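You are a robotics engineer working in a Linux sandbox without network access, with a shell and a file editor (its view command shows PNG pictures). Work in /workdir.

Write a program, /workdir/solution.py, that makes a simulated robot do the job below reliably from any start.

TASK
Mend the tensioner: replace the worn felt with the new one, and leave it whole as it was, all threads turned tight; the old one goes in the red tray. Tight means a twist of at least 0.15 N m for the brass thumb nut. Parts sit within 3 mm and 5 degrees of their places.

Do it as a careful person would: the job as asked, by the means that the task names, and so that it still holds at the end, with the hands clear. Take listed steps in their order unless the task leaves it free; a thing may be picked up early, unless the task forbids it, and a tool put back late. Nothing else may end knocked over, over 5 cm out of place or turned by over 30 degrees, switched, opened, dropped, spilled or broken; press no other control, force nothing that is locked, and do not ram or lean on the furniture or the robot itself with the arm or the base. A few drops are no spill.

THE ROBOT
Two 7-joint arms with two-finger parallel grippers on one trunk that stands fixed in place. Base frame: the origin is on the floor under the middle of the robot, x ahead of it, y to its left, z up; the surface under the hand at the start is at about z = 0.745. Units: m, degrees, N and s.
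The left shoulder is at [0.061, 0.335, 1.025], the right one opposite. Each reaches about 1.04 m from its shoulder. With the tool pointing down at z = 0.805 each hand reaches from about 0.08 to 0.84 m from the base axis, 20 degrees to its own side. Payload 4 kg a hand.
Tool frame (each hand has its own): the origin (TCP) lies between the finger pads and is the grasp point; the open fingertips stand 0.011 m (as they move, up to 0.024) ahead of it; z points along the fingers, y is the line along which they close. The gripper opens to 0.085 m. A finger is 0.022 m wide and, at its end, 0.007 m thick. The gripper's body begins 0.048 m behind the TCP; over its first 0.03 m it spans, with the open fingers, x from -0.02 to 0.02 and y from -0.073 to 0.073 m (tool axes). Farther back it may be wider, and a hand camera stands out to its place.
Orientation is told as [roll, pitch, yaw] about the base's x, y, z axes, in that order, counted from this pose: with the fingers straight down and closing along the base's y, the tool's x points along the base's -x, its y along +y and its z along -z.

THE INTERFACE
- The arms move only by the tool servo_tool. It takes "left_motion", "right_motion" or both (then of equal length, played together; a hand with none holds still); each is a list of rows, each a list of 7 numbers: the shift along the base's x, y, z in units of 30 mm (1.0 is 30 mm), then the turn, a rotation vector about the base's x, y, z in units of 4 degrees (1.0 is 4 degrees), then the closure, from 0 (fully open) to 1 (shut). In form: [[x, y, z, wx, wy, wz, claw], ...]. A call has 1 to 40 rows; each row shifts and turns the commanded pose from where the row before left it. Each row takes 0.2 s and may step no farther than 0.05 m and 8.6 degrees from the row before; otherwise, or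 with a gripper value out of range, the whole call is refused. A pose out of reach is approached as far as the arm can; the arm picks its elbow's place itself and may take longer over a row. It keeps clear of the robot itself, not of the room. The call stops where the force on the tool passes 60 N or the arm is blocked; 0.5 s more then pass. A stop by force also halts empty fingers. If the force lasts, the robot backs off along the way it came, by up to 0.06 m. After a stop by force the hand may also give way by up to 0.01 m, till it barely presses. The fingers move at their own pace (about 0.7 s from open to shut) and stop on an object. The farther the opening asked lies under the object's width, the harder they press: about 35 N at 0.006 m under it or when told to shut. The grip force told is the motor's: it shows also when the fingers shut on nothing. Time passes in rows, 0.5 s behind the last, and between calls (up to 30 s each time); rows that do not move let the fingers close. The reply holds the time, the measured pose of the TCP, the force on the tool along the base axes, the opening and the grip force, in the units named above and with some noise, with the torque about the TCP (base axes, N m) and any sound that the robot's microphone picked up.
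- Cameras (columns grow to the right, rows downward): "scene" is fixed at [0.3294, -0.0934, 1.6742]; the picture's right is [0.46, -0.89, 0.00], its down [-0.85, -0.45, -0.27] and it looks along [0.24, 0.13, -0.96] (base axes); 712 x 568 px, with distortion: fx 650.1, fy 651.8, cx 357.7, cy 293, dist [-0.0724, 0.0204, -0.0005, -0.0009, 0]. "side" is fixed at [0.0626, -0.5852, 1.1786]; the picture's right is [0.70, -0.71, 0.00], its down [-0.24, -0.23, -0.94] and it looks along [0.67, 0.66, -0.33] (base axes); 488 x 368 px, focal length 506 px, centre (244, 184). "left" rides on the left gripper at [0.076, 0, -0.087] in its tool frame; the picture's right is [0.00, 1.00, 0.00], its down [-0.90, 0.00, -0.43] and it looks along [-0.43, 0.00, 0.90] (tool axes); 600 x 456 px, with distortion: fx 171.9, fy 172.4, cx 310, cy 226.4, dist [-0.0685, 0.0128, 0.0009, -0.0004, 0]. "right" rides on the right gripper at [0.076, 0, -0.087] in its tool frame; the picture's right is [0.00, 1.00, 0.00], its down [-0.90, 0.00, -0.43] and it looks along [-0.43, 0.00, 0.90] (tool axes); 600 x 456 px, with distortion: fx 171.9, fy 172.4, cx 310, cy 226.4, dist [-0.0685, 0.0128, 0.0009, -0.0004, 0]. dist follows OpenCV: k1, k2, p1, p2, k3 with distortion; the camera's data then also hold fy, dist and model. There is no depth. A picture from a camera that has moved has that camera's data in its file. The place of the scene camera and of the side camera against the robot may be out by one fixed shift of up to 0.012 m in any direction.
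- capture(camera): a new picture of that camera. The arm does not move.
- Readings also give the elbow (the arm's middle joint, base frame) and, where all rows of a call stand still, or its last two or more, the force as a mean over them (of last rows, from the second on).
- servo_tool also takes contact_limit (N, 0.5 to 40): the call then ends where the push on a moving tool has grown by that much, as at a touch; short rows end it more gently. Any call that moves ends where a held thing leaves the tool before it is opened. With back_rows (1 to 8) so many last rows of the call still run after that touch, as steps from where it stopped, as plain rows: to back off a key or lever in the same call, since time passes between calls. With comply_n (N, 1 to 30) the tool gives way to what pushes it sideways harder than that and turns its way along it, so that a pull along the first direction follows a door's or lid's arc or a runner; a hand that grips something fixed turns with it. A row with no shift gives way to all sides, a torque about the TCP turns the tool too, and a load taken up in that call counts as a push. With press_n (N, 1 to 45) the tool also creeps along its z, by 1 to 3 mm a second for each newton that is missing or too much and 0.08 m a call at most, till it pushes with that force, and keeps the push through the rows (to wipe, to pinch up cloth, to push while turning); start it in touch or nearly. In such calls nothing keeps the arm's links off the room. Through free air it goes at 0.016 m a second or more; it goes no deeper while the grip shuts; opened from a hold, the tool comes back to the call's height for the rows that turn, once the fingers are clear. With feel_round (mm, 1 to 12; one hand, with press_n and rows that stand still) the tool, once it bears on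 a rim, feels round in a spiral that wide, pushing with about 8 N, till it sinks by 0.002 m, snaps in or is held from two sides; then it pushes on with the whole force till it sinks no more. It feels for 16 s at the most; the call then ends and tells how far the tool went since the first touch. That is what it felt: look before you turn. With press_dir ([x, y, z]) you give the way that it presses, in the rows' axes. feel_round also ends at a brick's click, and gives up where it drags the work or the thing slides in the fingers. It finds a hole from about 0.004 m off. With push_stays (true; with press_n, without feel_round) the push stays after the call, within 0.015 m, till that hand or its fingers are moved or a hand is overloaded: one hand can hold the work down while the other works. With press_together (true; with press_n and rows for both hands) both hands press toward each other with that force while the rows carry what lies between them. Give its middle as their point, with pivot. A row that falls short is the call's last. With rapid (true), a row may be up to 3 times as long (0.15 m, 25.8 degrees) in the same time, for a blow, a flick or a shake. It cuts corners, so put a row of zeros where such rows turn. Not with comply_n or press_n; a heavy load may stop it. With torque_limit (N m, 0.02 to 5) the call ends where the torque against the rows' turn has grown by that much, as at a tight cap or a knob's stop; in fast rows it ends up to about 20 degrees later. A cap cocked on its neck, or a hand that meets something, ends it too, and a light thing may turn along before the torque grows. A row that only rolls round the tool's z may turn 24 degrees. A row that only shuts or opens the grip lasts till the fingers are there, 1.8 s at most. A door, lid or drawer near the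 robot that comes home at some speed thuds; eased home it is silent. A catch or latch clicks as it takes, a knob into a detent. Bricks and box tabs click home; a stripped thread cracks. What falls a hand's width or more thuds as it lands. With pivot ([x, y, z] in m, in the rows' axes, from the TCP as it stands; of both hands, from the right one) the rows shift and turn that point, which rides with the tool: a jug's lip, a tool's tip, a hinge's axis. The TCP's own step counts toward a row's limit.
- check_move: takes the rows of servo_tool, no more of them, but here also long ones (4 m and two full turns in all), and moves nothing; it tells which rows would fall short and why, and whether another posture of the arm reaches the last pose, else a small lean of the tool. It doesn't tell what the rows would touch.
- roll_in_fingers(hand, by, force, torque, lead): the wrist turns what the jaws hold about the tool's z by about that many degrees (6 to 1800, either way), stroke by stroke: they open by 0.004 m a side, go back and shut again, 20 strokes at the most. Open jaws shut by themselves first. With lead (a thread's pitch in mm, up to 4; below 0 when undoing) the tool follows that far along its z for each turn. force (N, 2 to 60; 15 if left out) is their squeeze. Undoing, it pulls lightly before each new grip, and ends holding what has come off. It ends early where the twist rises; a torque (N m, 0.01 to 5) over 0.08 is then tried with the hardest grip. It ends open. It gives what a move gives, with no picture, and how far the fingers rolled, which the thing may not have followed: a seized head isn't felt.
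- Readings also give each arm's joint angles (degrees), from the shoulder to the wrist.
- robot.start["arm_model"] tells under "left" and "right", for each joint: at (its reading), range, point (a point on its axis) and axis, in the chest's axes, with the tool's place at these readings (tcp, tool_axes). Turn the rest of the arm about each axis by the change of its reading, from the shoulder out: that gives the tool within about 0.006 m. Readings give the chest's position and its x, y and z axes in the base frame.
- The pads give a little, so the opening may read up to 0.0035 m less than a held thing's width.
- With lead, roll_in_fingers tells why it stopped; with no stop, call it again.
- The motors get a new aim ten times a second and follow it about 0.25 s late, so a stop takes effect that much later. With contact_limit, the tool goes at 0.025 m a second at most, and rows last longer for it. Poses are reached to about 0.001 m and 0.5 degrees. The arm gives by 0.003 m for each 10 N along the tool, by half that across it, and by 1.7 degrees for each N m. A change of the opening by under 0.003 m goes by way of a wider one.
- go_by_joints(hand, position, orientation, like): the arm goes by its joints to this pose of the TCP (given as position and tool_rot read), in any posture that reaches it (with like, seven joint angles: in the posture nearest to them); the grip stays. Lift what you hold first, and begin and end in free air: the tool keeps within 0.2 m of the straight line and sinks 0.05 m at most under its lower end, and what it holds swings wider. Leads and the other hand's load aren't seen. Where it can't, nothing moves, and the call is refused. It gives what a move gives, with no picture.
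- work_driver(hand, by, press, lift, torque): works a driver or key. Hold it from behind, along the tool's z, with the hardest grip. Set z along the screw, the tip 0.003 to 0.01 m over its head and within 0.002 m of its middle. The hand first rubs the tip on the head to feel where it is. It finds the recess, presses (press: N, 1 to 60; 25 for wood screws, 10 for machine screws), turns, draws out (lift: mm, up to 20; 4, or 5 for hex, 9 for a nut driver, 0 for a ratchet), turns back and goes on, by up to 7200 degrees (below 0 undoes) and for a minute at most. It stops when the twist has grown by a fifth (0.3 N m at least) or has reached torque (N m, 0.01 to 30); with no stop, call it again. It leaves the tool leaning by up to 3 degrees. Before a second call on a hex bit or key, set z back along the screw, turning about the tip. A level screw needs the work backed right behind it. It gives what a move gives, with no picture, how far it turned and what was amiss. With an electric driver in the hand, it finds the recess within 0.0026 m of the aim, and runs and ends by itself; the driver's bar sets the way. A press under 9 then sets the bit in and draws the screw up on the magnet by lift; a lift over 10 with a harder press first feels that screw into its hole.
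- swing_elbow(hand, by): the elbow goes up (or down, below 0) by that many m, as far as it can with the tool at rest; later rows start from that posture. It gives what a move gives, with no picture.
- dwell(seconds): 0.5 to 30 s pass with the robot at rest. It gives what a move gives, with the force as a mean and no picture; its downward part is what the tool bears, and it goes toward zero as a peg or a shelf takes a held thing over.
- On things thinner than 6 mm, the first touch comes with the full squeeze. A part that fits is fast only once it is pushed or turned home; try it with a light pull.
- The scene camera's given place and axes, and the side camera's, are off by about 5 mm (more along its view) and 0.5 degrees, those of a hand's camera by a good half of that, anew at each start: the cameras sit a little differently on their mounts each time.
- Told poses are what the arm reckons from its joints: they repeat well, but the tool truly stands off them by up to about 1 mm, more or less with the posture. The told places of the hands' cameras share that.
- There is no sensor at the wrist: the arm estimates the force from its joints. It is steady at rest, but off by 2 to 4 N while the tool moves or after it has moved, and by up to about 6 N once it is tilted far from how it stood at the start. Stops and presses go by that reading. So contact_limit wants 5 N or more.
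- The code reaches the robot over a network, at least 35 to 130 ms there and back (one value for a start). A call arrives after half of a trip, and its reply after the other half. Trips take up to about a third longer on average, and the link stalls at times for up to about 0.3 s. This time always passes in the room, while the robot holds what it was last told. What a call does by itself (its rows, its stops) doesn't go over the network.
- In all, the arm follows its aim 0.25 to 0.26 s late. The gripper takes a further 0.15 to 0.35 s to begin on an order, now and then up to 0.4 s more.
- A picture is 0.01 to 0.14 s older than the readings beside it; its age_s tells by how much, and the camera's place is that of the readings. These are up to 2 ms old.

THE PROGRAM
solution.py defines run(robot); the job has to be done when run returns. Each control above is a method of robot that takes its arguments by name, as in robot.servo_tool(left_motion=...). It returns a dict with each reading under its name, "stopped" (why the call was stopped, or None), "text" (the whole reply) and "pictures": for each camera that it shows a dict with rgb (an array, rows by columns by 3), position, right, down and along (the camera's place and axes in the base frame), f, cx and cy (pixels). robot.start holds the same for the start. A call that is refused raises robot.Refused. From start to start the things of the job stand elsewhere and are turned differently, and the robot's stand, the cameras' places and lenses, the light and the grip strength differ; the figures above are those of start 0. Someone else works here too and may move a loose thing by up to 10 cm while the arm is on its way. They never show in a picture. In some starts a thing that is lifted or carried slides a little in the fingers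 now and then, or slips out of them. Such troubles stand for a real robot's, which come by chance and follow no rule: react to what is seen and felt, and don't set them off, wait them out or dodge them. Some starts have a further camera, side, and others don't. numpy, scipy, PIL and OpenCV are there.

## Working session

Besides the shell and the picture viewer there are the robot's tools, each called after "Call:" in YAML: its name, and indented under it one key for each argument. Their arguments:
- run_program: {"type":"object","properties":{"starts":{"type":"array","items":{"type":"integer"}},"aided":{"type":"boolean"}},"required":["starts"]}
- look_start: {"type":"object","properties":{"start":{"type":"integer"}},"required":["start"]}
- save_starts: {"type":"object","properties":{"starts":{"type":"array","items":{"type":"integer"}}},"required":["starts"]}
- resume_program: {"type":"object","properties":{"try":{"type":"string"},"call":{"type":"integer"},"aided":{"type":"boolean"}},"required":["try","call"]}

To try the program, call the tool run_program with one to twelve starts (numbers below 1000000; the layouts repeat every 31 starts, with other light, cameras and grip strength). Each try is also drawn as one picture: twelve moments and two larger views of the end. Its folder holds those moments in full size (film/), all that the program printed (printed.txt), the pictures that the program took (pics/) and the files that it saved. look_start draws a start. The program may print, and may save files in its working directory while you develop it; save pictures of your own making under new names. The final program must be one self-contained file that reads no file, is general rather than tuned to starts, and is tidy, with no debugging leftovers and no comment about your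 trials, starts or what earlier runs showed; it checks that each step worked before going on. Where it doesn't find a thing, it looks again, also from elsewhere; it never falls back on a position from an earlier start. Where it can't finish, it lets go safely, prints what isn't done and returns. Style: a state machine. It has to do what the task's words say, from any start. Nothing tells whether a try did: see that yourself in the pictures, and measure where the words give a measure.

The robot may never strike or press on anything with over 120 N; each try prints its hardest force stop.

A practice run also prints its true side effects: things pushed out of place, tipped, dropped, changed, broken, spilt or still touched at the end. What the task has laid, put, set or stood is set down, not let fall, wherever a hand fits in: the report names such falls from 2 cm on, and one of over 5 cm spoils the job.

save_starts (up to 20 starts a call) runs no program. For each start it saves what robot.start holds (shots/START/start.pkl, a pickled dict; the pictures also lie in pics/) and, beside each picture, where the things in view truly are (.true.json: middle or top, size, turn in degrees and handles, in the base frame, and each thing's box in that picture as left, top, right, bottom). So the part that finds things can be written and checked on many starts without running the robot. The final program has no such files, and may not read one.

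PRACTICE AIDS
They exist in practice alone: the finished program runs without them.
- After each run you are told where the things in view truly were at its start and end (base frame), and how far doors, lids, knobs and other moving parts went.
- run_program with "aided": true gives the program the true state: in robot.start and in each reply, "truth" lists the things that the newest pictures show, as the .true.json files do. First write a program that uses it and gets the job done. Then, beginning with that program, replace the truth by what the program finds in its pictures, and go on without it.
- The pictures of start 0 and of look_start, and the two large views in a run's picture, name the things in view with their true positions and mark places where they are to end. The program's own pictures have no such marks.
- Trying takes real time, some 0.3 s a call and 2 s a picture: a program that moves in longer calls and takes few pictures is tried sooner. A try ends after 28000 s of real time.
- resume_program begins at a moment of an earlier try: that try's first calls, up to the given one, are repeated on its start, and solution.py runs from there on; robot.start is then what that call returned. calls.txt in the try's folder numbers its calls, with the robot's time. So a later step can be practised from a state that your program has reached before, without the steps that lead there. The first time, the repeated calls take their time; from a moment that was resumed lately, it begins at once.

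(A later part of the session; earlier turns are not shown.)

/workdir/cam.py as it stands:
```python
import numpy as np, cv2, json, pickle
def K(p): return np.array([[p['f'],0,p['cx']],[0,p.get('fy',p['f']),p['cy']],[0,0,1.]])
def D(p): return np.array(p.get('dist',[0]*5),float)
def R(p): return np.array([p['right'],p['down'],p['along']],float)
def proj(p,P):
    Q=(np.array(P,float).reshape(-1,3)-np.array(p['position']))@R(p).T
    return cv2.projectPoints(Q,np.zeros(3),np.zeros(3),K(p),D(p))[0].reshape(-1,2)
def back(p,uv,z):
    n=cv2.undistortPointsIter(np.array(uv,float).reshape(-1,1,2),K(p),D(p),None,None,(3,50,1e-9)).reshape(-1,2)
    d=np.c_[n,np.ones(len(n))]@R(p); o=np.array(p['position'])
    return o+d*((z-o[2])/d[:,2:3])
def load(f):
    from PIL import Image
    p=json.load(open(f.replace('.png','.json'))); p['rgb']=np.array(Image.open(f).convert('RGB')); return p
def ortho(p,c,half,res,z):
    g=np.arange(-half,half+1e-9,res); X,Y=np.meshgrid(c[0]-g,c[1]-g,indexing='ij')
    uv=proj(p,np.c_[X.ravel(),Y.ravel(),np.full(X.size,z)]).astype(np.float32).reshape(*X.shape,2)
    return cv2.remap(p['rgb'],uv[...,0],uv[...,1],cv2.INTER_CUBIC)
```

```bash
cd /workdir && sed -n 1,340p src/job.py
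```

```text
# ---------------------------------------------------------------- the job

BENCH = np.array([0.65, 0.0, TABLE])
REST = {"left": np.array([0.38, 0.20, 1.10]), "right": np.array([0.36, -0.42, 1.10])}
CARRY = 0.036         # a carried part travels this high,
OVER_STUD = 0.053     # and this high near the stud
NUT_LOOSE = 0.041     # the nut's foot where the thread begins
PITCH = 0.001
STROKE = 120.0
TIGHT = (0.35, 0.22)  # N m at the wrist: the twist tried first, and the least that will do if the fingers skid
SQUEEZE = 0.008       # the opening asked for lies this far under a part's width
SETBACKS = 14
# For each quarter turn of the nut: the height of its middle before and after, and its place across the fingertips.
QUARTER_TURNS = ((0.005, 0.015, 0.008), (0.015, 0.008, -0.004))


def finger_edges(part, foot, yaw):
    """Where the two open fingertips come down beside a part: one edge, the middle and the other edge of each."""
    return [foot + side * (part.width / 2 + 0.010) * direction(yaw + 90) + edge * direction(yaw)
            for side in (1, -1) for edge in (-0.011, 0, 0.011)]


class Job:
    """The state machine: each state is a method that returns the next state."""

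    def __init__(self, robot):
        self.robot = robot
        self.arms = {side: Arm(robot, side) for side in ("left", "right")}
        self.arm = None
        self.todo = [("undo the thumb nut", NUT, self.unscrew),
                     ("take the thumb nut off", NUT, self.park),
                     ("take the pressure disc off", DISC, self.park),
                     ("put the worn felt in the tray", WORN, self.discard),
                     ("fit the new felt", NEW, self.fit),
                     ("fit the pressure disc", DISC, self.fit),
                     ("put the thumb nut on", NUT, self.fit),
                     ("turn the thumb nut tight", NUT, self.screw)]
        self.setbacks = 0
        self.fix, self.marks = np.zeros(6), []      # the hand camera's correction, and the views it rests on
        self.stud = self.front = self.map = None    # the stud's axis at the table top; the way the plate faces
        self.tray = self.holder = None
        self.places = {}                            # the foot of each part
        self.snags = []                             # where the fingers have met something unknown
        self.grip_tilt = 0                          # the tool's lean at which the held part is level
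        self.strokes = 0                            # how many strokes the thread is long

    @property
    def part(self):
        return self.todo[0][1]

    def run(self):
        state = self.survey
        try:
            while state:
                try:
                    state = state()
                except Slip:
                    state = self.slipped
        except (Trouble, self.robot.Refused) as reason:
            self.let_go()
            print(f"Stopped: {reason}. Not done: {'; '.join(step[0] for step in self.todo) or 'move the hand clear'}.")

    def retry(self, state, reason):
        self.setbacks += 1
        if self.setbacks > SETBACKS:
            raise Trouble(reason)
        print(f"{reason}; trying again")
        return state

    def step_done(self):
        print(f"done: {self.todo.pop(0)[0]}")
        return self.next_step

    def next_step(self):
        if not self.todo:
            return self.withdraw
        _, part, goal = self.todo[0]
        if goal in (self.unscrew, self.screw) or self.arm.held:
            return goal
        if goal == self.discard and self.tray is None:
            return self.seek_tray
        return self.grip if self.on_stud(part) else self.find

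    # ---- finding the bench

    def survey(self):
        """Finds the tensioner, the holder and the tray, and chooses the arm."""
        found = None
        for pictures in self.survey_pictures():
            for view in (View(pictures[name]) for name in ("scene", "side", "left", "right") if name in pictures):
                found = found or find_tensioner(view, BENCH, 0.5)
                if found:
                    self.note_loose_things(view, found[0])
            if found and self.holder is not None:
                break
        if not found:
            raise Trouble("the tensioner is not to be seen")
        top, self.front = found
        self.stud = at_height(top, TABLE)

        def effort(arm):
            to_holder = 0 if self.holder is None else arm.stretch(self.holder)
            return arm.stretch(self.stud) + 0.3 * to_holder + 10 * max(0, arm.stretch(self.stud) - FULL_REACH)

        self.arm, idle = sorted(self.arms.values(), key=effort)
        idle.move(REST[idle.side], speed=0.2)
        return self.overview

    def survey_pictures(self):
        yield self.robot.start["pictures"]
        for tilt in (25, 45):
            for arm in self.arms.values():
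                arm.move(REST[arm.side], attitude(0, tilt), speed=0.2)
            yield {name: self.robot.capture(camera=name)["pictures"][name] for name in ("scene", "left", "right")}

    def note_loose_things(self, view, near):
        """Takes the holder and the tray from a view if they are still unknown."""
        if self.holder is None:
            for _, top in find_holder(view, near, 0.4)[:1]:
                self.holder = self.places[NEW] = at_height(top, TABLE + HOLDER_SEAT)
        if self.tray is None:
            for _, rim in find_tray(view, near, 0.4)[:1]:
                self.tray = at_height(rim, TABLE + TRAY_FLOOR)

    def overview(self):
        """Brings the hand over the bench and finds the nut with its camera."""
        arm = self.arm
        back = -direction(arm.heading(self.stud) + 25.0)
        if arm.go_by_joints(at_height(self.stud + 0.08 * back, TABLE + 0.185), attitude(arm.heading(self.stud))):
            raise Trouble("the way to the bench is blocked")
        self.marks, self.map = [], TableMap(self.stud)
        for shift in (STILL, 0.04 * back, -0.05 * UP):
            arm.move(arm.point + shift)
            view = self.look()
            if self.sight_nut(view, 0.045):
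                self.note_loose_things(view, self.stud)
                return self.calibrate
        raise Trouble("the thumb nut is not to be seen from close by")

    def sight_nut(self, view, within):
        """Adds a view of the seated nut to those that fix the camera and the stud."""
        found = find_part(view, NUT, self.stud + NUT.seat * UP, within, 0.4)
        if found:
            self.marks.append((view.picture, view.pixels(centre_of(view, NUT, found[0][1]) + NUT.height * UP)))
            self.fit_stud(0.001)
        return bool(found)

    def fit_stud(self, height_doubt):
        stack = (NUT.seat + NUT.height) * UP
        self.fix, top, miss = fit_camera(self.marks, self.stud + stack, height_doubt)
        self.stud = at_height(top, self.stud[2])
        return miss

    def circle_nut(self, turns):
        """Views the seated nut with the hand turned to several sides; tells how many views show it."""
        count = 0
        for turn in turns:
            self.arm.play(self.arm.steps_round_to(self.arm.heading(self.stud) + turn) + [Step()] * 2)
            count += self.sight_nut(self.look(), 0.02)
        return count

    def calibrate(self):
        """Views the nut from all round and touches its top: this gives the stud and the camera's error."""
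        arm = self.arm
        arm.lead, arm.opening = -tip_length(0.03) * UP, 0.05
        self.travel(self.stud + (HOVER + 0.02) * UP, attitude(arm.heading(self.stud)))
        if self.circle_nut((0, -STROKE / 2, -STROKE)) < 2:
            return self.retry(self.overview, "the thumb nut is not where it seemed to be")
        level = self.touch_nut() - NUT.seat - NUT.height
        if abs(level - TABLE) > 0.005:
            return self.retry(self.overview, "the thumb nut is not felt where it was seen")
        self.stud = at_height(self.stud, level)
        self.fit_stud(0.0002)
        if not (self.reach_round_nut(self.stud + NUT.seat * UP) and self.circle_nut((-STROKE, 0))) or self.fit_stud(0.0002) > 1.0:
            self.rise(HOVER)
            return self.retry(self.overview, "the views of the thumb nut disagree")
        self.places.update({part: self.stud + part.seat * UP for part in (NUT, DISC, WORN)})
        return self.next_step

    def touch_nut(self):
        """The height of the seated nut's top, felt with the fingertips."""
        arm = self.arm
        top = self.stud + (NUT.seat + NUT.height) * UP
        arm.lead = -tip_length(0.015) * UP
        self.rise(HOVER)
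        arm.set_opening(0.015)
        arm.move(top + 0.008 * UP, speed=0.05)
        height = arm.lower(top - 0.006 * UP, speed=0.01)
        arm.move(top + 0.010 * UP, speed=0.05)
        return height

    # ---- the thread

    def reach_round_nut(self, foot):
        arm = self.arm
        arm.lead = -(tip_length(NUT.width) + NUT.tips) * UP
        arm.set_opening(NUT.width + 0.011)
        arm.move(at_height(foot, arm.point[2]), attitude(arm.yaw))
        return arm.lower(foot, speed=0.025) < foot[2] + 0.002

    def regrip_nut(self, foot, yaw):
        """Opens, winds the hand back to `yaw` and grips the nut again."""
        arm = self.arm
        arm.play([Step(opening=NUT.width + 0.010), *arm.steps_round_to(yaw), Step()])
        arm.true_aim()
        arm.play([*arm.steps_to(foot, attitude(yaw)), Step(opening=NUT.width - SQUEEZE)])
        if abs(arm.gap - NUT.width) > 0.0025:
            raise Trouble("the thumb nut is not between the fingers")

    def nut_lifts(self):
        """Tries the gripped nut with a light pull; a thread that holds it keeps the hand down."""
        before = self.arm.point[2]
        self.arm.play([Step(0.004 * UP), Step()])
        risen = self.arm.point[2] - before
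        self.arm.play([Step(-0.004 * UP)])
        return risen > 0.002

    def unscrew(self):
        arm, rise = self.arm, PITCH * STROKE / 360
        if not self.reach_round_nut(self.places[NUT]):
            self.rise(HOVER)
            return self.retry(self.overview, "the fingers do not pass the thumb nut")
        expected = round((NUT_LOOSE - NUT.seat) / rise)
        while self.strokes < 2 * expected:
            foot = self.stud + min(NUT.seat + self.strokes * rise, NUT_LOOSE) * UP
            self.regrip_nut(foot, arm.heading(self.stud) - STROKE)
            arm.play(spin(STROKE, rise))
            self.strokes += 1
            if self.strokes >= expected - 1 and self.nut_lifts():
                self.places[NUT] = self.seat(NUT)
                arm.steer_by(self.places[NUT])
                arm.held = NUT.width
                return self.step_done()
        raise Trouble("the thumb nut does not come off")

    def screw(self):
        """Starts the nut on its thread and runs it down."""
        arm, rise = self.arm, PITCH * STROKE / 360
        yaw, loose = arm.heading(self.stud), self.seat(NUT)
        if not self.reach_round_nut(loose):
            return self.retry(self.refit_nut, "the fingers do not pass the thumb nut")
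        for _ in range(7):
            self.regrip_nut(loose, yaw)
            arm.play([Step(-0.002 * UP), *spin(-STROKE, -rise), Step(0.002 * UP)])
            if not self.nut_lifts():
                break
        else:
            return self.retry(self.refit_nut, "the thread does not take")
        for stroke in range(1, self.strokes + 7):
            self.regrip_nut(loose - min(stroke * rise, NUT_LOOSE - NUT.seat) * UP, yaw)
            resists = arm.play(spin(-STROKE, -rise), torque_limit=0.25)
            if (resists or stroke >= self.strokes) and self.tighten(np.interp(stroke - self.strokes, (1, 4), TIGHT)):
                return self.check_stack
        raise Trouble("the thumb nut does not come tight")

    def tighten(self, torque):
        arm = self.arm
        arm.play([Step(opening=NUT.width + 0.010), *arm.steps_round_to(arm.heading(self.stud) - 20)])
        stop = arm.call("roll_in_fingers", by=90, force=25, torque=float(torque), lead=1000 * PITCH)
        return "torque asked" in (stop or "")

    def refit_nut(self):
        self.arm.set_opening(NUT.width + 0.011)
        self.rise(HOVER)
        self.todo[:0] = [("take the thumb nut off again", NUT, self.park), ("put the thumb nut on", NUT, self.fit)]
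        return self.next_step

    def check_stack(self):
        """The tight nut must stand as high as it did before."""
        off = self.touch_nut() - self.stud[2] - NUT.seat - NUT.height
        if abs(off) > 0.002:
            raise Trouble(f"the thumb nut is tight {1000 * off:.1f} mm off its seat")
        return self.step_done()

    # ---- fetching a part

    def seat(self, part):
        """The foot of a part that rests loosely on the stud."""
        return self.stud + (NUT_LOOSE if part is NUT else part.seat) * UP

    def on_stud(self, part):
        return part in self.places and apart(self.places[part], self.stud) < 0.001

    def off_plate(self, point):
        """How far a point lies outside the plate's outline; below zero inside it."""
        offset = point - self.stud
        return max(abs(offset @ np.cross(UP, self.front)) - PLATE_SIZE[0] / 2, abs(offset @ self.front) - PLATE_SIZE[1] / 2)

    def support(self, point):
        """The foot of a part that lies at this place: on the plate, in the tray or on the table."""
        if self.off_plate(point) < 0.002:
            return at_height(point, self.stud[2] + PLATE_TOP)
        return at_height(point, self.stud[2] + (TRAY_FLOOR if self.in_tray(point) else 0))

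    def on_holder(self, foot):
        return apart(foot, self.stud) > 0.028 and foot[2] > self.stud[2] + HOLDER_SEAT - 0.002

    def in_tray(self, point):
        return self.tray is not None and apart(point, self.tray) < 0.042

    def sightings(self, view, part, near, half):
        """Where a view shows the part lying, the likeliest place first."""
        level = at_height(near, self.stud[2] + PLATE_TOP / 2)
        found = [(score, self.support(foot)) for score, foot in find_part(view, part, level, half, 0.4)[:6]
                 if identify(view, foot) is part]
        if part is NEW:
            for _, top in find_holder(view, near, half + 0.045):
                found += [(score + 0.3, foot) for score, foot
                          in find_part(view, NEW, at_height(top, self.stud[2] + HOLDER_SEAT), 0.008, 0.3)]
        return [foot for _, foot in sorted(found, key=lambda entry: -entry[0]) if apart(foot, self.stud) > 0.028]

    def scene(self):
        return View(self.robot.capture(camera="scene")["pictures"]["scene"])

    def lookout(self, point):
        """Raises the open hand over a point, but not behind the stud; tells whether it reaches there."""
        point = at_height(point + self.front * max(0.03, (self.stud - point) @ self.front + 0.02), TABLE + 0.14)
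        tilt = self.arm.tilt_for(point, self.arm.heading(point))
        if tilt is not None:
            self.rise(HOVER)
            self.arm.opening = FULL_GAP
            self.travel(point, attitude(self.arm.heading(point), tilt))
        return tilt is not None

    def search_views(self, near):
        """Views of the bench round a point: from the scene camera, then from several places with the hand."""
        yield self.scene()
        along = np.cross(UP, self.front)
        for ahead, aside in ((0, 0), (0, -0.1), (0, 0.1), (0.08, 0.2), (0.1, 0), (0.08, -0.2)):
            if self.lookout(near) and self.lookout(near + ahead * self.front + aside * along):
                views = self.look(), self.scene()
                self.lookout(near)
                yield from views

    def find(self):
        """Brings the open hand over the part, wherever it lies by now."""
        part = self.part
        near = self.places.get(part, self.stud)
        if part in self.places and self.close_in(part, near):
            return self.found
```

```bash
cd /workdir && sed -n 340,700p src/job.py; cat src/debug.py; cat resume.py; cat build.sh; cat sub.py
```

```text
            return self.found
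        doubted = []
        for view in self.search_views(near):
            for foot in self.sightings(view, part, near, 0.3)[:3]:
                if all(apart(foot, other) > 0.015 for other in doubted):
                    if self.close_in(part, foot):
                        return self.found
                    doubted.append(foot)
        raise Trouble(f"the {part.name} is not to be found")

    def close_in(self, part, foot):
        """Hovers over a place and follows the part from there until it lies right under the hand."""
        for _ in range(4):
            if not self.hover_over(part, foot):
                return False
            view = self.look()
            seen = self.sightings(view, part, foot, 0.13)
            if not seen:
                return False
            aimed, foot = foot, centre_of(view, part, seen[0], self.on_holder(seen[0]))
            if apart(aimed, foot) < 0.012:
                self.places[part] = foot
                return True
        return False

    def found(self):
        foot = self.places[self.part]
        if self.on_holder(foot):
            self.holder = foot
        if self.part is WORN and self.in_tray(foot):
            return self.check_tray
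        return self.grip

    def hover_over(self, part, foot):
        """Stands the open fingers over a part, turned so that they can come down beside it."""
        arm = self.arm
        above = at_height(foot, self.stud[2] + HOVER)
        yaw, tilt = (arm.heading(foot), 0) if apart(foot, self.stud) < 0.001 else self.free_pose(part, foot)
        if tilt is None:
            return False
        self.rise(HOVER)
        tips = (-0.002 if self.on_holder(foot) else part.tips + 0.011 * np.sin(np.radians(abs(tilt)))) * UP
        arm.lead = -attitude(0, tilt).inv().apply(tips) - tip_length(part.width) * UP
        arm.opening, self.grip_tilt = part.width + 0.013, tilt
        self.travel(above, attitude(yaw, tilt))
        return True

    def clearance(self, points, *ends):
        """How far some points keep from the things on the bench, but for those that stand at `ends`."""
        post = 0.062 * np.cross(UP, self.front)
        things = [(self.stud, 0.019), (self.stud + 0.008 * self.front + post, 0.009), (self.stud + 0.008 * self.front - post, 0.009),
                  (self.holder, 0.030), (self.tray, 0.052)]
        things += [(place, other.radius) for other, place in self.places.items() if other is not self.part]
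        things += [(snag, 0.012) for snag in self.snags]
        return min(apart(point, place) - radius for place, radius in things for point in points
                   if place is not None and all(apart(place, end) > radius for end in ends))

    def free_pose(self, part, foot):
        """The yaw and lean that reach a part with both fingers clear of the things round it."""
        def merit(pose):
            yaw, tilt = pose
            if tilt is None:
                return -np.inf
            edges = finger_edges(part, foot, yaw)
            off_plate = min(map(self.off_plate, edges)) if self.off_plate(foot) > 0 else np.inf
            return min(self.clearance(edges, foot), off_plate, 0.008) - 0.0001 * abs(tilt) - 0.001 * (yaw != usual)

        usual, above = self.arm.heading(foot), at_height(foot, self.stud[2] + HOVER)
        yaws = [usual + turn for turn in (0, 15, *range(-15, -151, -15))]
        return max(((yaw, self.arm.tilt_for(above, yaw)) for yaw in yaws), key=merit)

    def grip(self):
        arm, part = self.arm, self.part
        foot = self.places[part]
        if self.on_stud(part):
            self.hover_over(part, foot)
        else:
            arm.move(at_height(foot, self.stud[2] + HOVER))
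        short = arm.lower(foot, speed=0.025) - foot[2]
        if short < part.height / 2 + 0.002 and self.close_on(part):
            return self.take_hold
        if short > 0.002:
            self.snags += finger_edges(part, foot, arm.yaw)[1::3]
        self.rise(HOVER)
        return self.retry(self.find, f"the {part.name} is not in the fingers")

    def close_on(self, part):
        """Shuts the fingers; they open again unless they stop at the part's width."""
        self.arm.set_opening(part.width - SQUEEZE)
        if abs(self.arm.gap - part.width) < 0.002:
            return True
        self.arm.set_opening(part.width + 0.013)
        return False

    def take_hold(self):
        """Checks how the part sits in the fingers, and from then on steers by its foot."""
        arm, (_, part, goal) = self.arm, self.todo[0]
        foot, self.snags = self.places[part], []
        arm.steer_by(foot)
        if part is NUT and self.on_stud(NUT) and not self.nut_lifts():
            self.todo.insert(0, ("undo the thumb nut", NUT, self.unscrew))
            return self.next_step
        arm.held = part.width
        if self.on_stud(part) or self.on_holder(foot):
            return goal
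        view = self.look()
        centre = self.held_centre(view)
        if centre is None:
            self.release(foot)
            return self.retry(self.find, f"it is not the {part.name} that is in the fingers")
        arm.steer_by(centre)
        if part is NUT and shows_boss(view, centre):
            return self.retry(self.turn_nut_over, "the thumb nut lies upside down")
        awkward = self.off_plate(centre) < part.radius + 0.003 or self.grip_tilt < 0
        return self.regrasp if awkward and goal == self.fit else goal

    def held_centre(self, view):
        found = find_part(view, self.part, self.arm.point, 0.008, 0.22)
        return centre_of(view, self.part, found[0][1]) if found else None

    def slipped(self):
        """The part lies somewhere along its way; if it is not to be seen there, it may have fallen onto the stud."""
        arm, part = self.arm, self.part
        passed_stud = self.on_stud(part) or apart(arm.point, self.stud) < 0.006
        guess = self.seat(part) if passed_stud else self.support(arm.point)
        arm.held = None
        arm.set_opening(part.width + 0.013)
        self.rise(HOVER)
        self.places[part] = (self.sightings(self.look(), part, arm.point, 0.2) + [guess])[0]
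        return self.retry(self.next_step, f"the {part.name} slipped out")

    def turn_nut_over(self):
        """Gives the nut two quarter turns about the line between the fingers; in between it stands on its rim."""
        arm = self.arm
        if not self.set_aside(min(arm.stretch(self.stud), EASY_REACH) - 0.08):
            return self.retry(self.turn_nut_over, "the thumb nut finds no footing")
        foot = self.places[NUT]
        yaw = arm.heading(foot) - 65.0
        self.travel(foot + HOVER * UP, attitude(yaw))
        for before, after, across in QUARTER_TURNS:
            arm.lead = np.array([across, 0.0, 0.003 - tip_length(NUT.width)])
            self.travel(foot + 0.035 * UP, attitude(yaw, -55))
            arm.lower(foot + before * UP, speed=0.02)
            if not self.close_on(NUT):
                break
            arm.held = NUT.width
            self.travel(foot + 0.025 * UP, attitude(yaw, -55), 0.04)
            self.travel(foot + 0.025 * UP, attitude(yaw, 35))
            arm.lower(foot + (after - 0.001) * UP, speed=0.01)
            arm.held = None
            arm.set_opening(NUT.width + 0.013)
            arm.move(foot + 0.035 * UP, speed=0.04)
        return self.next_step

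    # ---- putting a part down

    def carry_floor(self, point):
        return self.stud[2] + np.interp(apart(point, self.stud), [0.05, 0.075], [OVER_STUD, CARRY])

    def way_to(self, goal):
        """The points by which the held part goes to `goal`: over bare table rather than over other things."""
        def merit(way):
            legs = list(zip([start] + way, way))
            passed = np.concatenate([np.linspace(*leg, 25) for leg in legs])
            return 3 * min(self.clearance(passed, start, goal), self.part.radius + 0.005) - sum(apart(*leg) for leg in legs)

        start, along = self.arm.point, np.cross(UP, self.front)
        detours = [[self.stud + ahead * self.front + aside * along, goal] for ahead in (0.035, 0.05) for aside in (-0.04, 0.04)]
        return max([[goal]] + detours, key=merit)

    def carry(self, goal, tilt):
        """Lifts the held part and takes it over `goal`, no higher than it has to be."""
        arm = self.arm
        sag = self.part.radius * np.sin(np.radians(abs(tilt - self.grip_tilt)))
        lifted = at_height(arm.point, self.carry_floor(arm.point))
        if arm.point[2] < lifted[2] - 0.002:
            arm.move(lifted, speed=0.04)
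            if arm.point[2] < lifted[2] - 0.004:
                raise Slip
        for point in self.way_to(goal):
            self.travel(at_height(point, self.carry_floor(point) + sag), attitude(arm.heading(point), tilt), 0.1, self.carry_floor)

    def release(self, foot, wider=0.012):
        self.arm.held = None
        self.places[self.part] = foot
        self.arm.set_opening(self.part.width + wider)
        self.rise(HOVER)

    def free_spot(self, reach):
        """The nearest piece of bare table with room for the fingers, on the robot's side of the stud."""
        for part, place in self.places.items():
            if part is not self.part:
                self.map.block(place, part.radius)
        self.map.block(self.stud, 0.04)
        points, room = self.map.points, self.map.room()
        offset = points - self.stud
        cost = np.linalg.norm(offset, axis=-1) + 8 * np.maximum(0, 0.048 - room)
        cost[(room < 0.028) | (offset @ self.front < 0) | (self.arm.stretch(points) > reach)] = np.inf
        if np.isinf(cost.min()):
            raise Trouble("there is no free place on the table")
        return at_height(points.reshape(-1, 3)[cost.argmin()], self.stud[2])

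    def set_aside(self, reach=EASY_REACH):
        """Sets the held part down on bare table; tells whether that worked."""
        self.look()
        spot = self.free_spot(reach)
        self.carry(spot, max(self.grip_tilt, 0))
        self.arm.move(spot + 0.016 * UP, speed=0.025, contact_limit=6)
        if abs(self.arm.lower(spot - 0.012 * UP) - spot[2]) < 0.011:
            self.release(spot)
            return True
        self.map.block(spot, 0.02)
        return False

    def park(self):
        if not self.set_aside():
            return self.retry(self.park, f"the {self.part.name} finds no footing")
        return self.step_done()

    def regrasp(self):
        """Puts the part down, so that it can be picked up afresh."""
        if not self.set_aside():
            return self.retry(self.regrasp, f"the {self.part.name} finds no footing")
        return self.next_step

    def sight_tray(self, view, near, half):
        found = find_tray(view, near, half)
        self.tray = at_height(found[0][1], self.stud[2] + TRAY_FLOOR) if found else None
        return bool(found)

    def seek_tray(self):
        for view in self.search_views(self.stud):
            if self.sight_tray(view, self.stud, 0.45):
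                return self.next_step
        raise Trouble("the red tray is not to be found")

    def carry_to_tray(self):
        tilt = self.arm.tilt_for(at_height(self.tray, self.stud[2] + HOVER), self.arm.heading(self.tray))
        if tilt is None:
            raise Trouble("the red tray is out of reach")
        self.carry(self.tray, tilt)
        return tilt

    def discard(self):
        """Lays the worn felt in the middle of the tray."""
        aimed = self.tray
        self.carry_to_tray()
        if not (self.sight_tray(self.look(), aimed, 0.2) or self.sight_tray(self.scene(), aimed, 0.25)):
            return self.retry(self.regrasp, "the red tray has gone")
        if apart(aimed, self.tray) > 0.03:
            return self.retry(self.discard, "the red tray stands elsewhere")
        sag = WORN.radius * np.sin(np.radians(abs(self.carry_to_tray() - self.grip_tilt)))
        if self.arm.lower(self.tray - 0.004 * UP, speed=0.02) > self.tray[2] + sag + 0.009:
            return self.retry(self.discard, "the worn felt does not reach the tray's floor")
        self.release(self.tray, wider=0.008)
        return self.check_tray

    def check_tray(self):
        view = self.look()
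        if self.sight_tray(view, self.tray, 0.2):
            for _, foot in find_part(view, WORN, self.tray, 0.04, 0.3)[:1]:
                self.places[WORN] = foot
                return self.step_done()
        return self.retry(self.next_step, "the worn felt is not in the tray")

    def fit(self):
        """Puts the held part over the stud and lowers it to its seat."""
        arm, part = self.arm, self.part
        self.carry(self.stud, self.grip_tilt)
        centre = self.held_centre(self.look())
        if centre is None or apart(centre, arm.point) > 0.002:
            return self.retry(self.regrasp, f"the {part.name} has shifted in the fingers")
        arm.steer_by((centre + arm.point) / 2)
        if apart(arm.point, self.stud) > 0.0004:
            arm.move(at_height(self.stud, arm.point[2]))
        seat = self.seat(part)
        goal = seat
        for _ in range(3):
            over_seat = arm.lower(goal - 0.008 * UP) - seat[2]
            if over_seat < -0.007:
                break
            if over_seat < (0.003 if part is NUT else 0.0038):
                self.release(seat)
                return self.step_done()
            arm.play([Step()] * 3, press_n=8, feel_round=4, press_dir=[0, 0, -1])
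            goal = at_height(arm.point, seat[2])
        return self.retry(self.regrasp, f"the {part.name} does not go over the stud")

    # ---- small helpers and the end

    def look(self):
        arm = self.arm
        view = View(self.robot.capture(camera=arm.side)["pictures"][arm.side], self.fix)
        self.map.update(view, arm.tcp, arm.turn)
        return view

    def rise(self, height):
        """Lifts the working point straight up to this height over the table, if it is lower."""
        if self.arm.point[2] < self.stud[2] + height - 0.005:
            self.arm.move(at_height(self.arm.point, self.stud[2] + height), speed=0.08)

    def travel(self, goal, turn, speed=0.15, floor=None):
        stop = self.arm.move(goal, turn, speed, floor)
        if stop:
            raise Trouble(f"the hand's way is blocked: {stop}")

    def withdraw(self):
        self.rise(HOVER)
        self.arm.move(at_height(self.arm.point + 0.1 * self.front, TABLE + 0.17))
        return None

    def let_go(self):
        """Sets down whatever is held, opens the fingers and moves the hand clear."""
        if self.map is None:
            return
        try:
            if self.arm.held:
                self.arm.lower(at_height(self.arm.point, self.stud[2] - 0.004))
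        except (Slip, self.robot.Refused):
            pass
        self.arm.held = None
        self.arm.set_opening(min(FULL_GAP, self.arm.gap + 0.012))
        self.withdraw()


def run(robot):
    Job(robot).run()


# ======== debug harness (not part of the final program)
import pickle as _pk, traceback as _tb
_NAMES={'brass thumb nut':'nut','sprung pressure disc':'disc','worn felt':'worn','new felt':'new','red tray':'tray','felt holder':'hold'}
class _Spy:
    def __init__(s,robot):
        s.r=robot; s.start=robot.start; s.Refused=robot.Refused; s.f=open('log.txt','w'); s.n=0; s.job=None; s.caps=[]; s.last={}
    def w(s,*a):
        s.f.write(' '.join(str(x) for x in a)+'\n'); s.f.flush()
    def truth(s,r):
        out=[]
        for t in r.get('truth') or []:
            n=_NAMES.get(t['name'])
            if n:
                v=(tuple(t['centre']),t['tilt'],t['yaw'] if n=='nut' else 0)
                if s.last.get(n)!=v: out.append('%s %s t%s%s'%(n,t['centre'],t['tilt'],' y%d'%t['yaw'] if n=='nut' else ''))
                s.last[n]=v
        return out
    def __getattr__(s,name):
        def f(**k):
            r=getattr(s.r,name)(**k); s.n+=1
            if name=='capture':
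                s.w(s.n,'CAP',k['camera'],*s.truth(r))
                j=s.job
                s.caps.append(dict(n=s.n,cam=k['camera'],truth=r.get('truth'),fix=j.fix.copy(),tcp=j.arm and j.arm.tcp,rot=j.arm and j.arm.read('tool_rot'),stud=j.stud,front=j.front,state=s.state,part=j.todo[0][1].name if j.todo else None,held=j.arm and j.arm.held,point=j.arm and j.arm.point))
                _pk.dump(s.caps,open('caps.pkl','wb'))
                return r
            h=k.get('hand') or [x for x in k if x.endswith('_motion')][0][:-7]
            rows=len(k.get(h+'_motion',[])); kw={a:b for a,b in k.items() if not a.endswith('_motion') and a not in('hand','position','orientation','like')}
            extra=[l[:150] for l in r['text'].split('\n') if not l.startswith(('left','right','clock','chest','stops so'))]
            s.w(s.n,r['clock'],name[:5],rows,kw or '','p',r[h+'_position'],'r',r[h+'_tool_rot'],'F',r[h+'_force'],'g',r[h+'_finger_gap'],r[h+'_grip_force'],'el',round(r[h+'_elbow'][1],2),'q7',r[h+'_joint angles'][6],extra or '',*s.truth(r))
            return r
        return f
def run(robot):
    spy=_Spy(robot); spy.state=''; spy.w('START',*spy.truth(robot.start))
    def wrap(name):
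        g=getattr(Job,name)
        def h(self,*a,**k):
            spy.state=name; spy.w('==',name,self.todo[0][1].name if self.todo else '')
            return g(self,*a,**k)
        setattr(Job,name,h)
    def tell(name):
        g=getattr(Job,name)
        def h(self,*a,**k):
            r=g(self,*a,**k)
            spy.w('  ->',name,np.round(np.array(r,float),4).tolist() if r is not None else None,'point',self.arm.point.round(4).tolist(),*(['fix',(self.fix*[1e3,1e3,1e3,57.3,57.3,57.3]).round(2).tolist(),'stud',self.stud.round(4).tolist()] if name=='fit_stud' else []))
            return r
        setattr(Job,name,h)
    for n in 'survey overview calibrate unscrew screw check_stack find grip take_hold turn_nut_over slipped park regrasp seek_tray discard check_tray fit withdraw let_go refit_nut'.split(): wrap(n)
    for n in 'fit_stud touch_nut held_centre free_spot free_pose way_to sightings nut_lifts'.split(): tell(n)
    pr=print
    def quiet(*a):
        spy.w('PRINT',*a)
        if not str(a[0]).startswith('done'): pr(*a)
    globals()['print']=quiet
    job=Job(spy); spy.job=job
    try: job.run()
    except Exception:
        spy.w(_tb.format_exc()); pr('CRASH',_tb.format_exc()[-300:])
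    pr('left',len(job.todo),'setbacks',job.setbacks)
"""resume.py RUN todo_skip state 'extra code'  -> solution.py that restores the job's state (practice only)"""
import sys,pickle,subprocess,re
from caps import *
run,skip,state=sys.argv[1],int(sys.argv[2]),sys.argv[3]; extra=sys.argv[4] if len(sys.argv)>4 else ''
subprocess.run(['./build.sh','debug'])
C=caps(run); c=[a for a in C if a['state']=='park'][0]; n=int(run.split('start')[1])
try: s=pickle.load(open(f'shots/{n}/start.pkl','rb'))
except FileNotFoundError: s=pickle.load(open('shots/0/start.pkl','rb'))
T={}
for a in C[:6]: T={**a['T'],**T}
am={k:{a:np.array(b).tolist() for a,b in v.items()} if isinstance(v,dict) else v for k,v in s['arm_model'].items()}
open('solution.py','a').write(f'''
_run=run
def run(robot):
    robot.start.setdefault('arm_model',{am!r})
    def survey(self):
        self.arm=self.arms[{c['cam']!r}]; self.fix=np.array({c['fix'].tolist()}); self.stud=np.array({c['stud'].tolist()}); self.front=np.array({c['front'].tolist()})
        self.map=TableMap(self.stud); self.strokes=18
        self.tray=at_height({T['red tray']['centre']},TABLE+TRAY_FLOOR); self.holder=at_height({T['felt holder']['centre']},TABLE+HOLDER_SEAT)
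        self.places={{p:self.seat(p) for p in (NUT,DISC,WORN)}}; self.places[NEW]=self.holder
        del self.todo[:{skip}]
        arm=self.arm; arm.opening=arm.gap; arm.lead=-(tip_length(0.03)+0.0015)*UP
        {extra}
        return self.{state}
    Job.survey=survey
    _run(robot)
''')
#!/bin/bash
cd /workdir
cat src/head.py src/vision.py src/arm.py src/job.py > solution.py
[ "$1" = debug ] && cat src/debug.py >> solution.py
python3 -m py_compile solution.py && wc -l solution.py
def sub(path,*pairs):
    s=open(path).read()
    for a,b in pairs:
        assert s.count(a)==1,(s.count(a),a)
        s=s.replace(a,b)
    open(path,'w').write(s)
def between(path,a,b,new):
    s=open(path).read(); assert s.count(a)==1,(s.count(a),a); i=s.index(a); j=s.index(b,i+len(a))
    open(path,'w').write(s[:i]+new+s[j:])
```

```bash
cd /workdir && ls runs | tail -20; cat runs/021_start65/log.txt | cut -c1-260 | sed -n 1,130p
```

```text
019_start32
019_start37
019_start45
019_start50
019_start59
019_start64
019_start76
020_start105
020_start121
020_start62
020_start65
020_start66
020_start68
020_start70
020_start74
020_start87
020_start88
020_start90
020_start99
021_start65
START new [0.698, 0.235, 0.766] t0 disc [0.632, 0.134, 0.753] t0 nut [0.631, 0.059, 0.751] t0 y25 worn [0.714, 0.025, 0.753] t180 tray [0.67, -0.17, 0.755] t0 hold [0.698, 0.235, 0.759] t0
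== survey thumb nut
== slipped worn felt
1 237.6 servo 1  p [0.7071, 0.0115, 0.8201] r [-0.6, -3.8, -51.6] F [-0.4, 1.0, -0.7] g 0.0468 0.1 el 0.1 q7 -141.0 
2 238.6 servo 2  p [0.708, 0.0142, 0.8326] r [-0.6, -3.8, -51.6] F [0.5, 2.5, -1.7] g 0.0468 0.0 el 0.11 q7 -141.3 
3 CAP left
  -> sightings [[0.7158, 0.0247, 0.7489]] point [0.7088, 0.0127, 0.8074]
PRINT the worn felt slipped out; trying again
== find worn felt
  -> free_pose [-80.3063, 6.0] point [0.7088, 0.0127, 0.8074]
4 240.8 servo 6  p [0.7162, 0.0286, 0.832] r [0.2, -5.9, -79.8] F [-0.9, 2.6, -0.6] g 0.0468 0.1 el 0.13 q7 -111.4 
5 CAP left
  -> sightings [[0.7148, 0.0247, 0.7489]] point [0.7167, 0.0262, 0.8064]
== grip worn felt
6 242.1 servo 2  p [0.7143, 0.0282, 0.8322] r [0.2, -5.9, -79.8] F [-0.6, 1.6, -1.0] g 0.0468 0.1 el 0.13 q7 -111.0 
7 245.3 servo 13 {'contact_limit': 6} p [0.7137, 0.0286, 0.7742] r [0.2, -5.9, -79.7] F [-1.3, 1.5, 0.5] g 0.0468 0.1 el 0.11 q7 -108.4 
8 246.7 servo 1  p [0.7138, 0.0286, 0.7744] r [0.2, -5.9, -79.7] F [-1.0, 1.4, 0.5] g 0.034 24.3 el 0.11 q7 -108.4 
== take_hold worn felt
9 CAP left
  -> held_centre [0.7146, 0.0252, 0.7489] point [0.7144, 0.0257, 0.7489]
== discard worn felt
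10 249.1 servo 8  p [0.714, 0.0285, 0.8236] r [0.2, -5.9, -79.7] F [0.0, 1.2, -1.2] g 0.034 24.1 el 0.12 q7 -110.4  worn [0.714, 0.025, 0.802] t180
  -> way_to [[0.6852, 0.0205, 0.7449], [0.67, -0.17, 0.749]] point [0.7148, 0.0251, 0.7981]
11 251.0 servo 6  p [0.6791, 0.0275, 0.8244] r [0.0, -17.9, -51.3] F [-0.2, 1.9, -1.1] g 0.034 24.7 el 0.09 q7 -117.6  worn [0.684, 0.021, 0.804] t168
12 253.7 servo 11  p [0.6665, -0.1463, 0.8099] r [0.1, -18.0, -63.1] F [-1.3, 1.4, 0.1] g 0.0248 0.0 el 0.05 q7 -132.2 ['stopped in row 11 (left hand): the held thing left the tool; the commanded pose is now the measured one']
== slipped worn felt
13 255.1 servo 1  p [0.6675, -0.1444, 0.8109] r [0.3, -18.0, -63.1] F [-1.2, 2.5, -0.7] g 0.0468 0.1 el 0.05 q7 -132.2 
14 256.3 servo 3  p [0.6686, -0.1425, 0.8318] r [0.3, -18.0, -63.0] F [-0.8, 2.7, -0.5] g 0.0468 0.2 el 0.05 q7 -133.1 
15 CAP left
  -> sightings [[0.6788, -0.0672, 0.7449], [0.7068, -0.2832, 0.7449]] point [0.6728, -0.1502, 0.8076]
PRINT the worn felt slipped out; trying again
== find worn felt
  -> free_pose [-58.0021, 6.0] point [0.6728, -0.1502, 0.8076]
16 258.2 servo 4  p [0.6782, -0.064, 0.8327] r [-0.1, -5.8, -57.9] F [-0.3, 2.7, -0.3] g 0.0468 0.0 el 0.08 q7 -142.0 
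17 CAP left
  -> sightings [[0.6788, -0.0672, 0.7449]] point [0.6794, -0.066, 0.8071]
== grip worn felt
18 259.5 servo 2  p [0.6776, -0.0653, 0.8322] r [-0.1, -5.8, -57.9] F [-0.2, 2.3, -0.4] g 0.0468 0.0 el 0.08 q7 -142.2 
19 262.9 servo 14 {'contact_limit': 6} p [0.6776, -0.0654, 0.7698] r [-0.1, -5.8, -57.9] F [-0.5, 1.2, 0.1] g 0.0468 0.0 el 0.07 q7 -140.0 
20 264.4 servo 1  p [0.6777, -0.0653, 0.7699] r [-0.1, -5.8, -57.9] F [-0.4, 1.4, -0.4] g 0.0336 24.7 el 0.07 q7 -140.0  worn [0.679, -0.068, 0.748] t180
== take_hold worn felt
21 CAP left
  -> held_centre [0.6794, -0.0678, 0.7449] point [0.6794, -0.0676, 0.7449]
== discard worn felt
22 266.4 servo 6  p [0.6786, -0.0647, 0.8063] r [-0.1, -5.8, -57.9] F [-0.8, 2.1, -0.3] g 0.0336 24.3 el 0.07 q7 -140.8  worn [0.68, -0.068, 0.785] t180
  -> way_to [[0.67, -0.17, 0.749]] point [0.6803, -0.0672, 0.7813]
23 268.4 servo 7  p [0.6666, -0.1632, 0.8085] r [0.1, -18.2, -64.3] F [-0.6, 1.7, -0.8] g 0.0336 24.6 el 0.05 q7 -134.2  worn [0.669, -0.17, 0.788] t168
24 CAP left
  -> way_to [[0.67, -0.164, 0.7489]] point [0.6704, -0.1706, 0.7847]
25 269.6 servo 2  p [0.6667, -0.158, 0.8075] r [0.1, -14.9, -64.4] F [-0.3, 2.3, -0.8] g 0.0336 24.4 el 0.05 q7 -138.5  worn [0.669, -0.164, 0.787] t171
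26 272.5 servo 11 {'contact_limit': 6} p [0.6668, -0.1584, 0.774] r [0.1, -14.9, -64.4] F [-1.2, 1.5, 1.0] g 0.0336 24.0 el 0.04 q7 -137.3 ["stopped in row 11 (left hand): the force on the tool changed by as much as was asked; the commanded pose now lies on th
27 273.7 servo 3 {'contact_limit': 6} p [0.6673, -0.1588, 0.774] r [0.1, -15.1, -64.4] F [-2.7, 2.4, 6.0] g 0.0336 24.6 el 0.05 q7 -137.1 
28 275.4 servo 1  p [0.6673, -0.1586, 0.7739] r [0.0, -15.1, -64.4] F [-1.4, 1.3, 0.2] g 0.0416 0.0 el 0.05 q7 -137.1  worn [0.669, -0.165, 0.752] t180
29 277.0 servo 5  p [0.6673, -0.1578, 0.8282] r [0.0, -15.1, -64.4] F [-0.8, 1.2, 0.3] g 0.0416 0.0 el 0.06 q7 -139.6 
== check_tray worn felt
30 CAP left
PRINT done: put the worn felt in the tray
== find new felt
  -> free_pose [-33.9146, 0.0] point [0.6705, -0.164, 0.804]
31 280.9 servo 15  p [0.6978, 0.235, 0.8276] r [-0.2, -0.2, -33.9] F [-1.3, 1.1, -0.3] g 0.0468 0.0 el 0.17 q7 -132.3 
32 CAP left
  -> sightings [[0.699, 0.236, 0.7629], [0.706, 0.232, 0.7449]] point [0.6978, 0.2349, 0.806]
== grip new felt
33 282.1 servo 2  p [0.6983, 0.236, 0.8275] r [-0.1, -0.2, -34.0] F [-1.0, 2.2, -1.3] g 0.0468 0.1 el 0.17 q7 -132.2 
34 284.8 servo 10 {'contact_limit': 6} p [0.6983, 0.2358, 0.7845] r [-0.1, -0.2, -34.0] F [0.0, 1.0, -0.4] g 0.0468 0.1 el 0.17 q7 -131.2 
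35 286.0 servo 1  p [0.6983, 0.2359, 0.7846] r [-0.1, -0.2, -34.0] F [-0.2, 0.6, -0.7] g 0.034 27.2 el 0.17 q7 -131.2  new [0.698, 0.235, 0.766] t1
== take_hold new felt
== fit new felt
36 287.4 servo 4  p [0.6984, 0.2366, 0.8025] r [-0.1, -0.2, -34.0] F [-2.0, 1.2, -1.7] g 0.034 27.3 el 0.16 q7 -131.0  new [0.698, 0.236, 0.784] t1
  -> way_to [[0.6702, 0.1005, 0.7449], [0.7202, 0.0605, 0.7449]] point [0.6983, 0.2367, 0.7808]
37 289.7 servo 8  p [0.6699, 0.1002, 0.811] r [-0.2, -0.3, -46.2] F [-0.7, 1.9, -1.5] g 0.034 27.4 el 0.1 q7 -133.2  new [0.67, 0.1, 0.792] t1
38 291.3 servo 5  p [0.7209, 0.06, 0.8195] r [0.0, -0.1, -47.6] F [-1.3, 2.3, -1.0] g 0.0239 0.1 el 0.14 q7 -145.1  new [0.715, 0.078, 0.761] t31
== slipped new felt
39 292.7 servo 1  p [0.7209, 0.0601, 0.8193] r [0.0, -0.2, -47.6] F [-1.6, 2.3, -1.7] g 0.0472 0.0 el 0.14 q7 -145.1 
40 293.8 servo 2  p [0.721, 0.0596, 0.8285] r [0.0, -0.2, -47.6] F [-0.8, 1.3, -0.4] g 0.0472 0.0 el 0.14 q7 -145.7 
41 CAP left
  -> sightings [] point [0.7209, 0.0598, 0.8068]
PRINT the new felt slipped out; trying again
== grip new felt
42 295.2 servo 2  p [0.7203, 0.061, 0.8315] r [0.0, -0.2, -47.6] F [-0.9, 0.8, -1.8] g 0.0472 0.1 el 0.14 q7 -145.4 
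43 298.0 servo 11 {'contact_limit': 6} p [0.7199, 0.0606, 0.7828] r [0.0, -0.1, -47.6] F [-1.1, 1.9, 0.5] g 0.0472 0.0 el 0.13 q7 -143.7  new [0.714, 0.078, 0.761] t30
44 299.2 servo 1  p [0.72, 0.0607, 0.783] r [0.0, -0.1, -47.6] F [-1.2, 1.7, 0.3] g 0.0252 0.0 el 0.13 q7 -143.7  new [0.704, 0.084, 0.758] t18
45 300.6 servo 1  p [0.72, 0.0607, 0.783] r [0.0, -0.1, -47.6] F [-0.8, 1.7, 0.4] g 0.0472 0.2 el 0.13 q7 -143.7 
46 302.4 servo 5  p [0.7202, 0.0605, 0.8319] r [0.0, -0.2, -47.6] F [-1.1, 2.5, -1.7] g 0.0472 0.2 el 0.14 q7 -145.6 
PRINT the new felt is not in the fingers; trying again
== find new felt
47 303.4 servo 2  p [0.7202, 0.0606, 0.8318] r [0.0, -0.1, -47.6] F [-1.2, 2.7, -0.9] g 0.0472 0.0 el 0.14 q7 -145.7 
48 CAP left
  -> sightings [] point [0.7202, 0.0606, 0.8072]
49 CAP scene
  -> sightings [] point [0.7202, 0.0606, 0.8072]
50 305.6 servo 4  p [0.6901, 0.0606, 0.9096] r [0.0, -0.2, -48.5] F [-0.1, 1.3, -1.7] g 0.0853 0.1 el 0.13 q7 -142.5 
51 306.7 servo 2  p [0.6901, 0.0605, 0.9094] r [0.0, -0.2, -48.5] F [-0.1, 1.8, -1.7] g 0.0853 0.0 el 0.13 q7 -142.5 
52 CAP left
53 CAP scene
54 308.0 servo 2  p [0.6901, 0.0605, 0.9095] r [0.0, -0.2, -48.5] F [-0.4, 1.8, -1.8] g 0.0853 0.0 el 0.13 q7 -142.5 
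  -> sightings [[0.6332, 0.1355, 0.7449]] point [0.6902, 0.0604, 0.8849]
  -> free_pose [-44.1799, 0.0] point [0.6902, 0.0604, 0.8849]
55 310.2 servo 6  p [0.6331, 0.1356, 0.8321] r [-0.1, -0.4, -44.3] F [-0.1, 1.6, 0.3] g 0.0472 0.0 el 0.1 q7 -127.7 
56 CAP left
  -> sightings [] point [0.6332, 0.1354, 0.8075]
  -> sightings [] point [0.6332, 0.1354, 0.8075]
57 312.7 servo 6  p [0.6905, 0.0606, 0.9092] r [0.1, 0.1, -48.5] F [-0.9, 1.2, -1.0] g 0.0853 0.0 el 0.13 q7 -142.8 
58 314.3 servo 5  p [0.6906, 0.1606, 0.9098] r [0.0, -0.2, -40.6] F [-0.5, 1.5, -0.4] g 0.0853 0.1 el 0.15 q7 -136.8 
59 CAP left
60 CAP scene
61 316.1 servo 5  p [0.6895, 0.0602, 0.9093] r [0.1, 0.0, -48.3] F [0.5, 1.5, -1.1] g 0.0853 0.1 el 0.13 q7 -143.3 
  -> sightings [] point [0.6895, 0.0602, 0.8847]
  -> sightings [[0.6932, 0.0795, 0.7489], [0.7342, 0.1305, 0.7489]] point [0.6895, 0.0602, 0.8847]
  -> free_pose [-46.962, 0.0] point [0.6895, 0.0602, 0.8847]
62 318.5 servo 4  p [0.6931, 0.0799, 0.8313] r [0.0, -0.2, -47.0] F [0.2, 0.9, 0.4] g 0.0472 0.0 el 0.11 q7 -138.0 
63 CAP left
  -> sightings [] point [0.6932, 0.0798, 0.8067]
  -> free_pose [-131.8673, 0.0] point [0.6932, 0.0798, 0.8067]
64 322.2 servo 14  p [0.7346, 0.1303, 0.8318] r [-0.1, -0.1, -131.8] F [0.2, 1.4, -1.2] g 0.0472 0.1 el 0.18 q7 -55.4 
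65 CAP left
  -> sightings [] point [0.7345, 0.1303, 0.8072]
66 325.7 servo 13  p [0.6902, 0.0609, 0.91] r [0.0, -0.3, -48.4] F [0.1, 1.0, -1.9] g 0.0853 0.0 el 0.13 q7 -142.5 
67 327.3 servo 5  p [0.6883, -0.0364, 0.9086] r [-0.2, -9.0, -55.5] F [-0.6, 0.6, -0.8] g 0.0853 0.1 el 0.1 q7 -141.4 
68 CAP left
69 CAP scene
70 329.2 servo 5  p [0.6899, 0.0608, 0.9105] r [0.0, -0.3, -48.7] F [-0.4, 1.5, 0.0] g 0.0853 0.0 el 0.13 q7 -142.9 
  -> sightings [[0.7072, 0.0865, 0.7489]] point [0.69, 0.0607, 0.8859]
  -> free_pose [-60.9938, 0.0] point [0.69, 0.0607, 0.8859]
71 331.0 servo 4  p [0.7074, 0.087, 0.831] r [-0.1, -0.2, -61.0] F [-1.4, 1.1, -1.2] g 0.0472 0.0 el 0.13 q7 -125.8 
72 CAP left
  -> sightings [] point [0.7074, 0.0869, 0.8064]
  -> sightings [[0.6932, 0.0795, 0.7489], [0.7342, 0.1305, 0.7489]] point [0.7074, 0.0869, 0.8064]
73 333.3 servo 4  p [0.6904, 0.0602, 0.9097] r [0.0, -0.2, -48.6] F [0.1, 0.3, -0.7] g 0.0853 0.0 el 0.13 q7 -142.9 
74 335.8 servo 9  p [0.6082, -0.1358, 0.91] r [0.3, -9.1, -65.8] F [0.1, 0.7, -1.2] g 0.0853 0.1 el 0.05 q7 -139.6 
```

```bash
cd /workdir && cat runs/021_start65/calls.txt | cut -c1-150 | tail -75; cat caps.py; cat v/t8.py
```

```text
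128 256.4 s capture
129 258.2 s servo_tool
130 258.4 s capture
131 259.5 s servo_tool
132 262.9 s servo_tool
133 264.4 s servo_tool
134 264.5 s capture
135 266.4 s servo_tool
136 268.4 s servo_tool
137 268.5 s capture
138 269.6 s servo_tool
139 272.5 s servo_tool
140 273.7 s servo_tool
141 275.4 s servo_tool
142 277.0 s servo_tool
143 277.1 s capture
144 280.9 s servo_tool
145 281.0 s capture
146 282.1 s servo_tool
147 284.8 s servo_tool
148 286.0 s servo_tool
149 287.4 s servo_tool
150 289.7 s servo_tool
151 291.3 s servo_tool
152 292.7 s servo_tool
153 293.8 s servo_tool
154 293.9 s capture
155 295.2 s servo_tool
156 298.0 s servo_tool
157 299.2 s servo_tool
158 300.6 s servo_tool
159 302.4 s servo_tool
160 303.4 s servo_tool
161 303.5 s capture
162 303.8 s capture
163 305.6 s servo_tool
164 306.7 s servo_tool
165 306.8 s capture
166 307.0 s capture
167 308.0 s servo_tool
168 310.2 s servo_tool
169 310.4 s capture
170 312.7 s servo_tool
171 314.3 s servo_tool
172 314.4 s capture
173 314.5 s capture
174 316.1 s servo_tool
175 318.5 s servo_tool
176 318.6 s capture
177 322.2 s servo_tool
178 322.3 s capture
179 325.7 s servo_tool
180 327.3 s servo_tool
181 327.4 s capture
182 327.6 s capture
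183 329.2 s servo_tool
184 331.0 s servo_tool
185 331.1 s capture
186 333.3 s servo_tool
187 335.8 s servo_tool
188 335.9 s capture
189 336.0 s capture
190 338.4 s servo_tool
191 340.3 s servo_tool
192 342.1 s servo_tool
193 342.2 s capture
194 342.4 s capture
195 344.0 s servo_tool
196 345.8 s servo_tool
197 348.2 s servo_tool
198 348.4 s capture
199 348.5 s capture
200 351.2 s servo_tool
201 352.8 s servo_tool
202 354.6 s servo_tool
import pickle,glob,numpy as np,importlib.util,sys
from cam import load
def sol():
    src=''.join(open('/workdir/src/%s.py'%n).read()+'\n\n' for n in ('head','vision','arm','job'))
    m=type(sys)('S'); sys.modules['S']=m; exec(compile(src,'S','exec'),m.__dict__); return m
def caps(run):
    try: c=pickle.load(open(run+'/caps.pkl','rb'))
    except FileNotFoundError: return []
    f=[x for x in sorted(glob.glob(run+'/pics/*.png'),key=lambda x:int(x.split('/')[-1].split('_')[0])) if '/000_' not in x]
    for a,b in zip(c,f): a['file']=b; a['T']={t['name']:t for t in a['truth'] or []}
    return [a for a in c if 'file' in a]
import sys; sys.path.insert(0,'/workdir')
from caps import *
import cv2
S=sol(); tiles=[]
N={S.NUT:'brass thumb nut',S.DISC:'sprung pressure disc',S.WORN:'worn felt',S.NEW:'new felt'}
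for run in sys.argv[1:]:
  last={}
  for a in caps(run):
    last.update(a['T'])
    if a['cam']=='scene' or a['part'] is None or a['held']: continue
    p=[q for q in N if q.name==a['part']][0]; t=last.get(N[p])
    if not t or not 14<t['tilt']<166: continue
    c=np.array(t['centre']); v=S.View(load(a['file']),a['fix']); level=S.at_height(c,a['stud'][2]+0.002)
    if S.apart(c,a['point'])>0.1: continue
    f=S.find_part(v,p,level,0.02,0.05)[:1]
    print(a['file'][5:],a['state'],t['centre'],t['tilt'],'d',round(S.apart(c,a['point']),3),[(round(float(s),2),(1000*(x-c))[:2].round()) for s,x in f],[round(float(max([0]+[s for s,_ in S.find_part(v,q,level,0.02)])),2) for q in N])
    u=np.clip(v.pixels(c).astype(int),50,[549,405])
    tiles.append(cv2.resize(v.rgb[u[1]-50:u[1]+50,u[0]-50:u[0]+50,::-1],None,fx=2.6,fy=2.6,interpolation=cv2.INTER_CUBIC))
tiles=tiles[:15]; tiles+=[tiles[0]*0]*(-len(tiles)%5)
cv2.imwrite('v/a.png',np.vstack([np.hstack(tiles[i:i+5]) for i in range(0,len(tiles),5)]))
```

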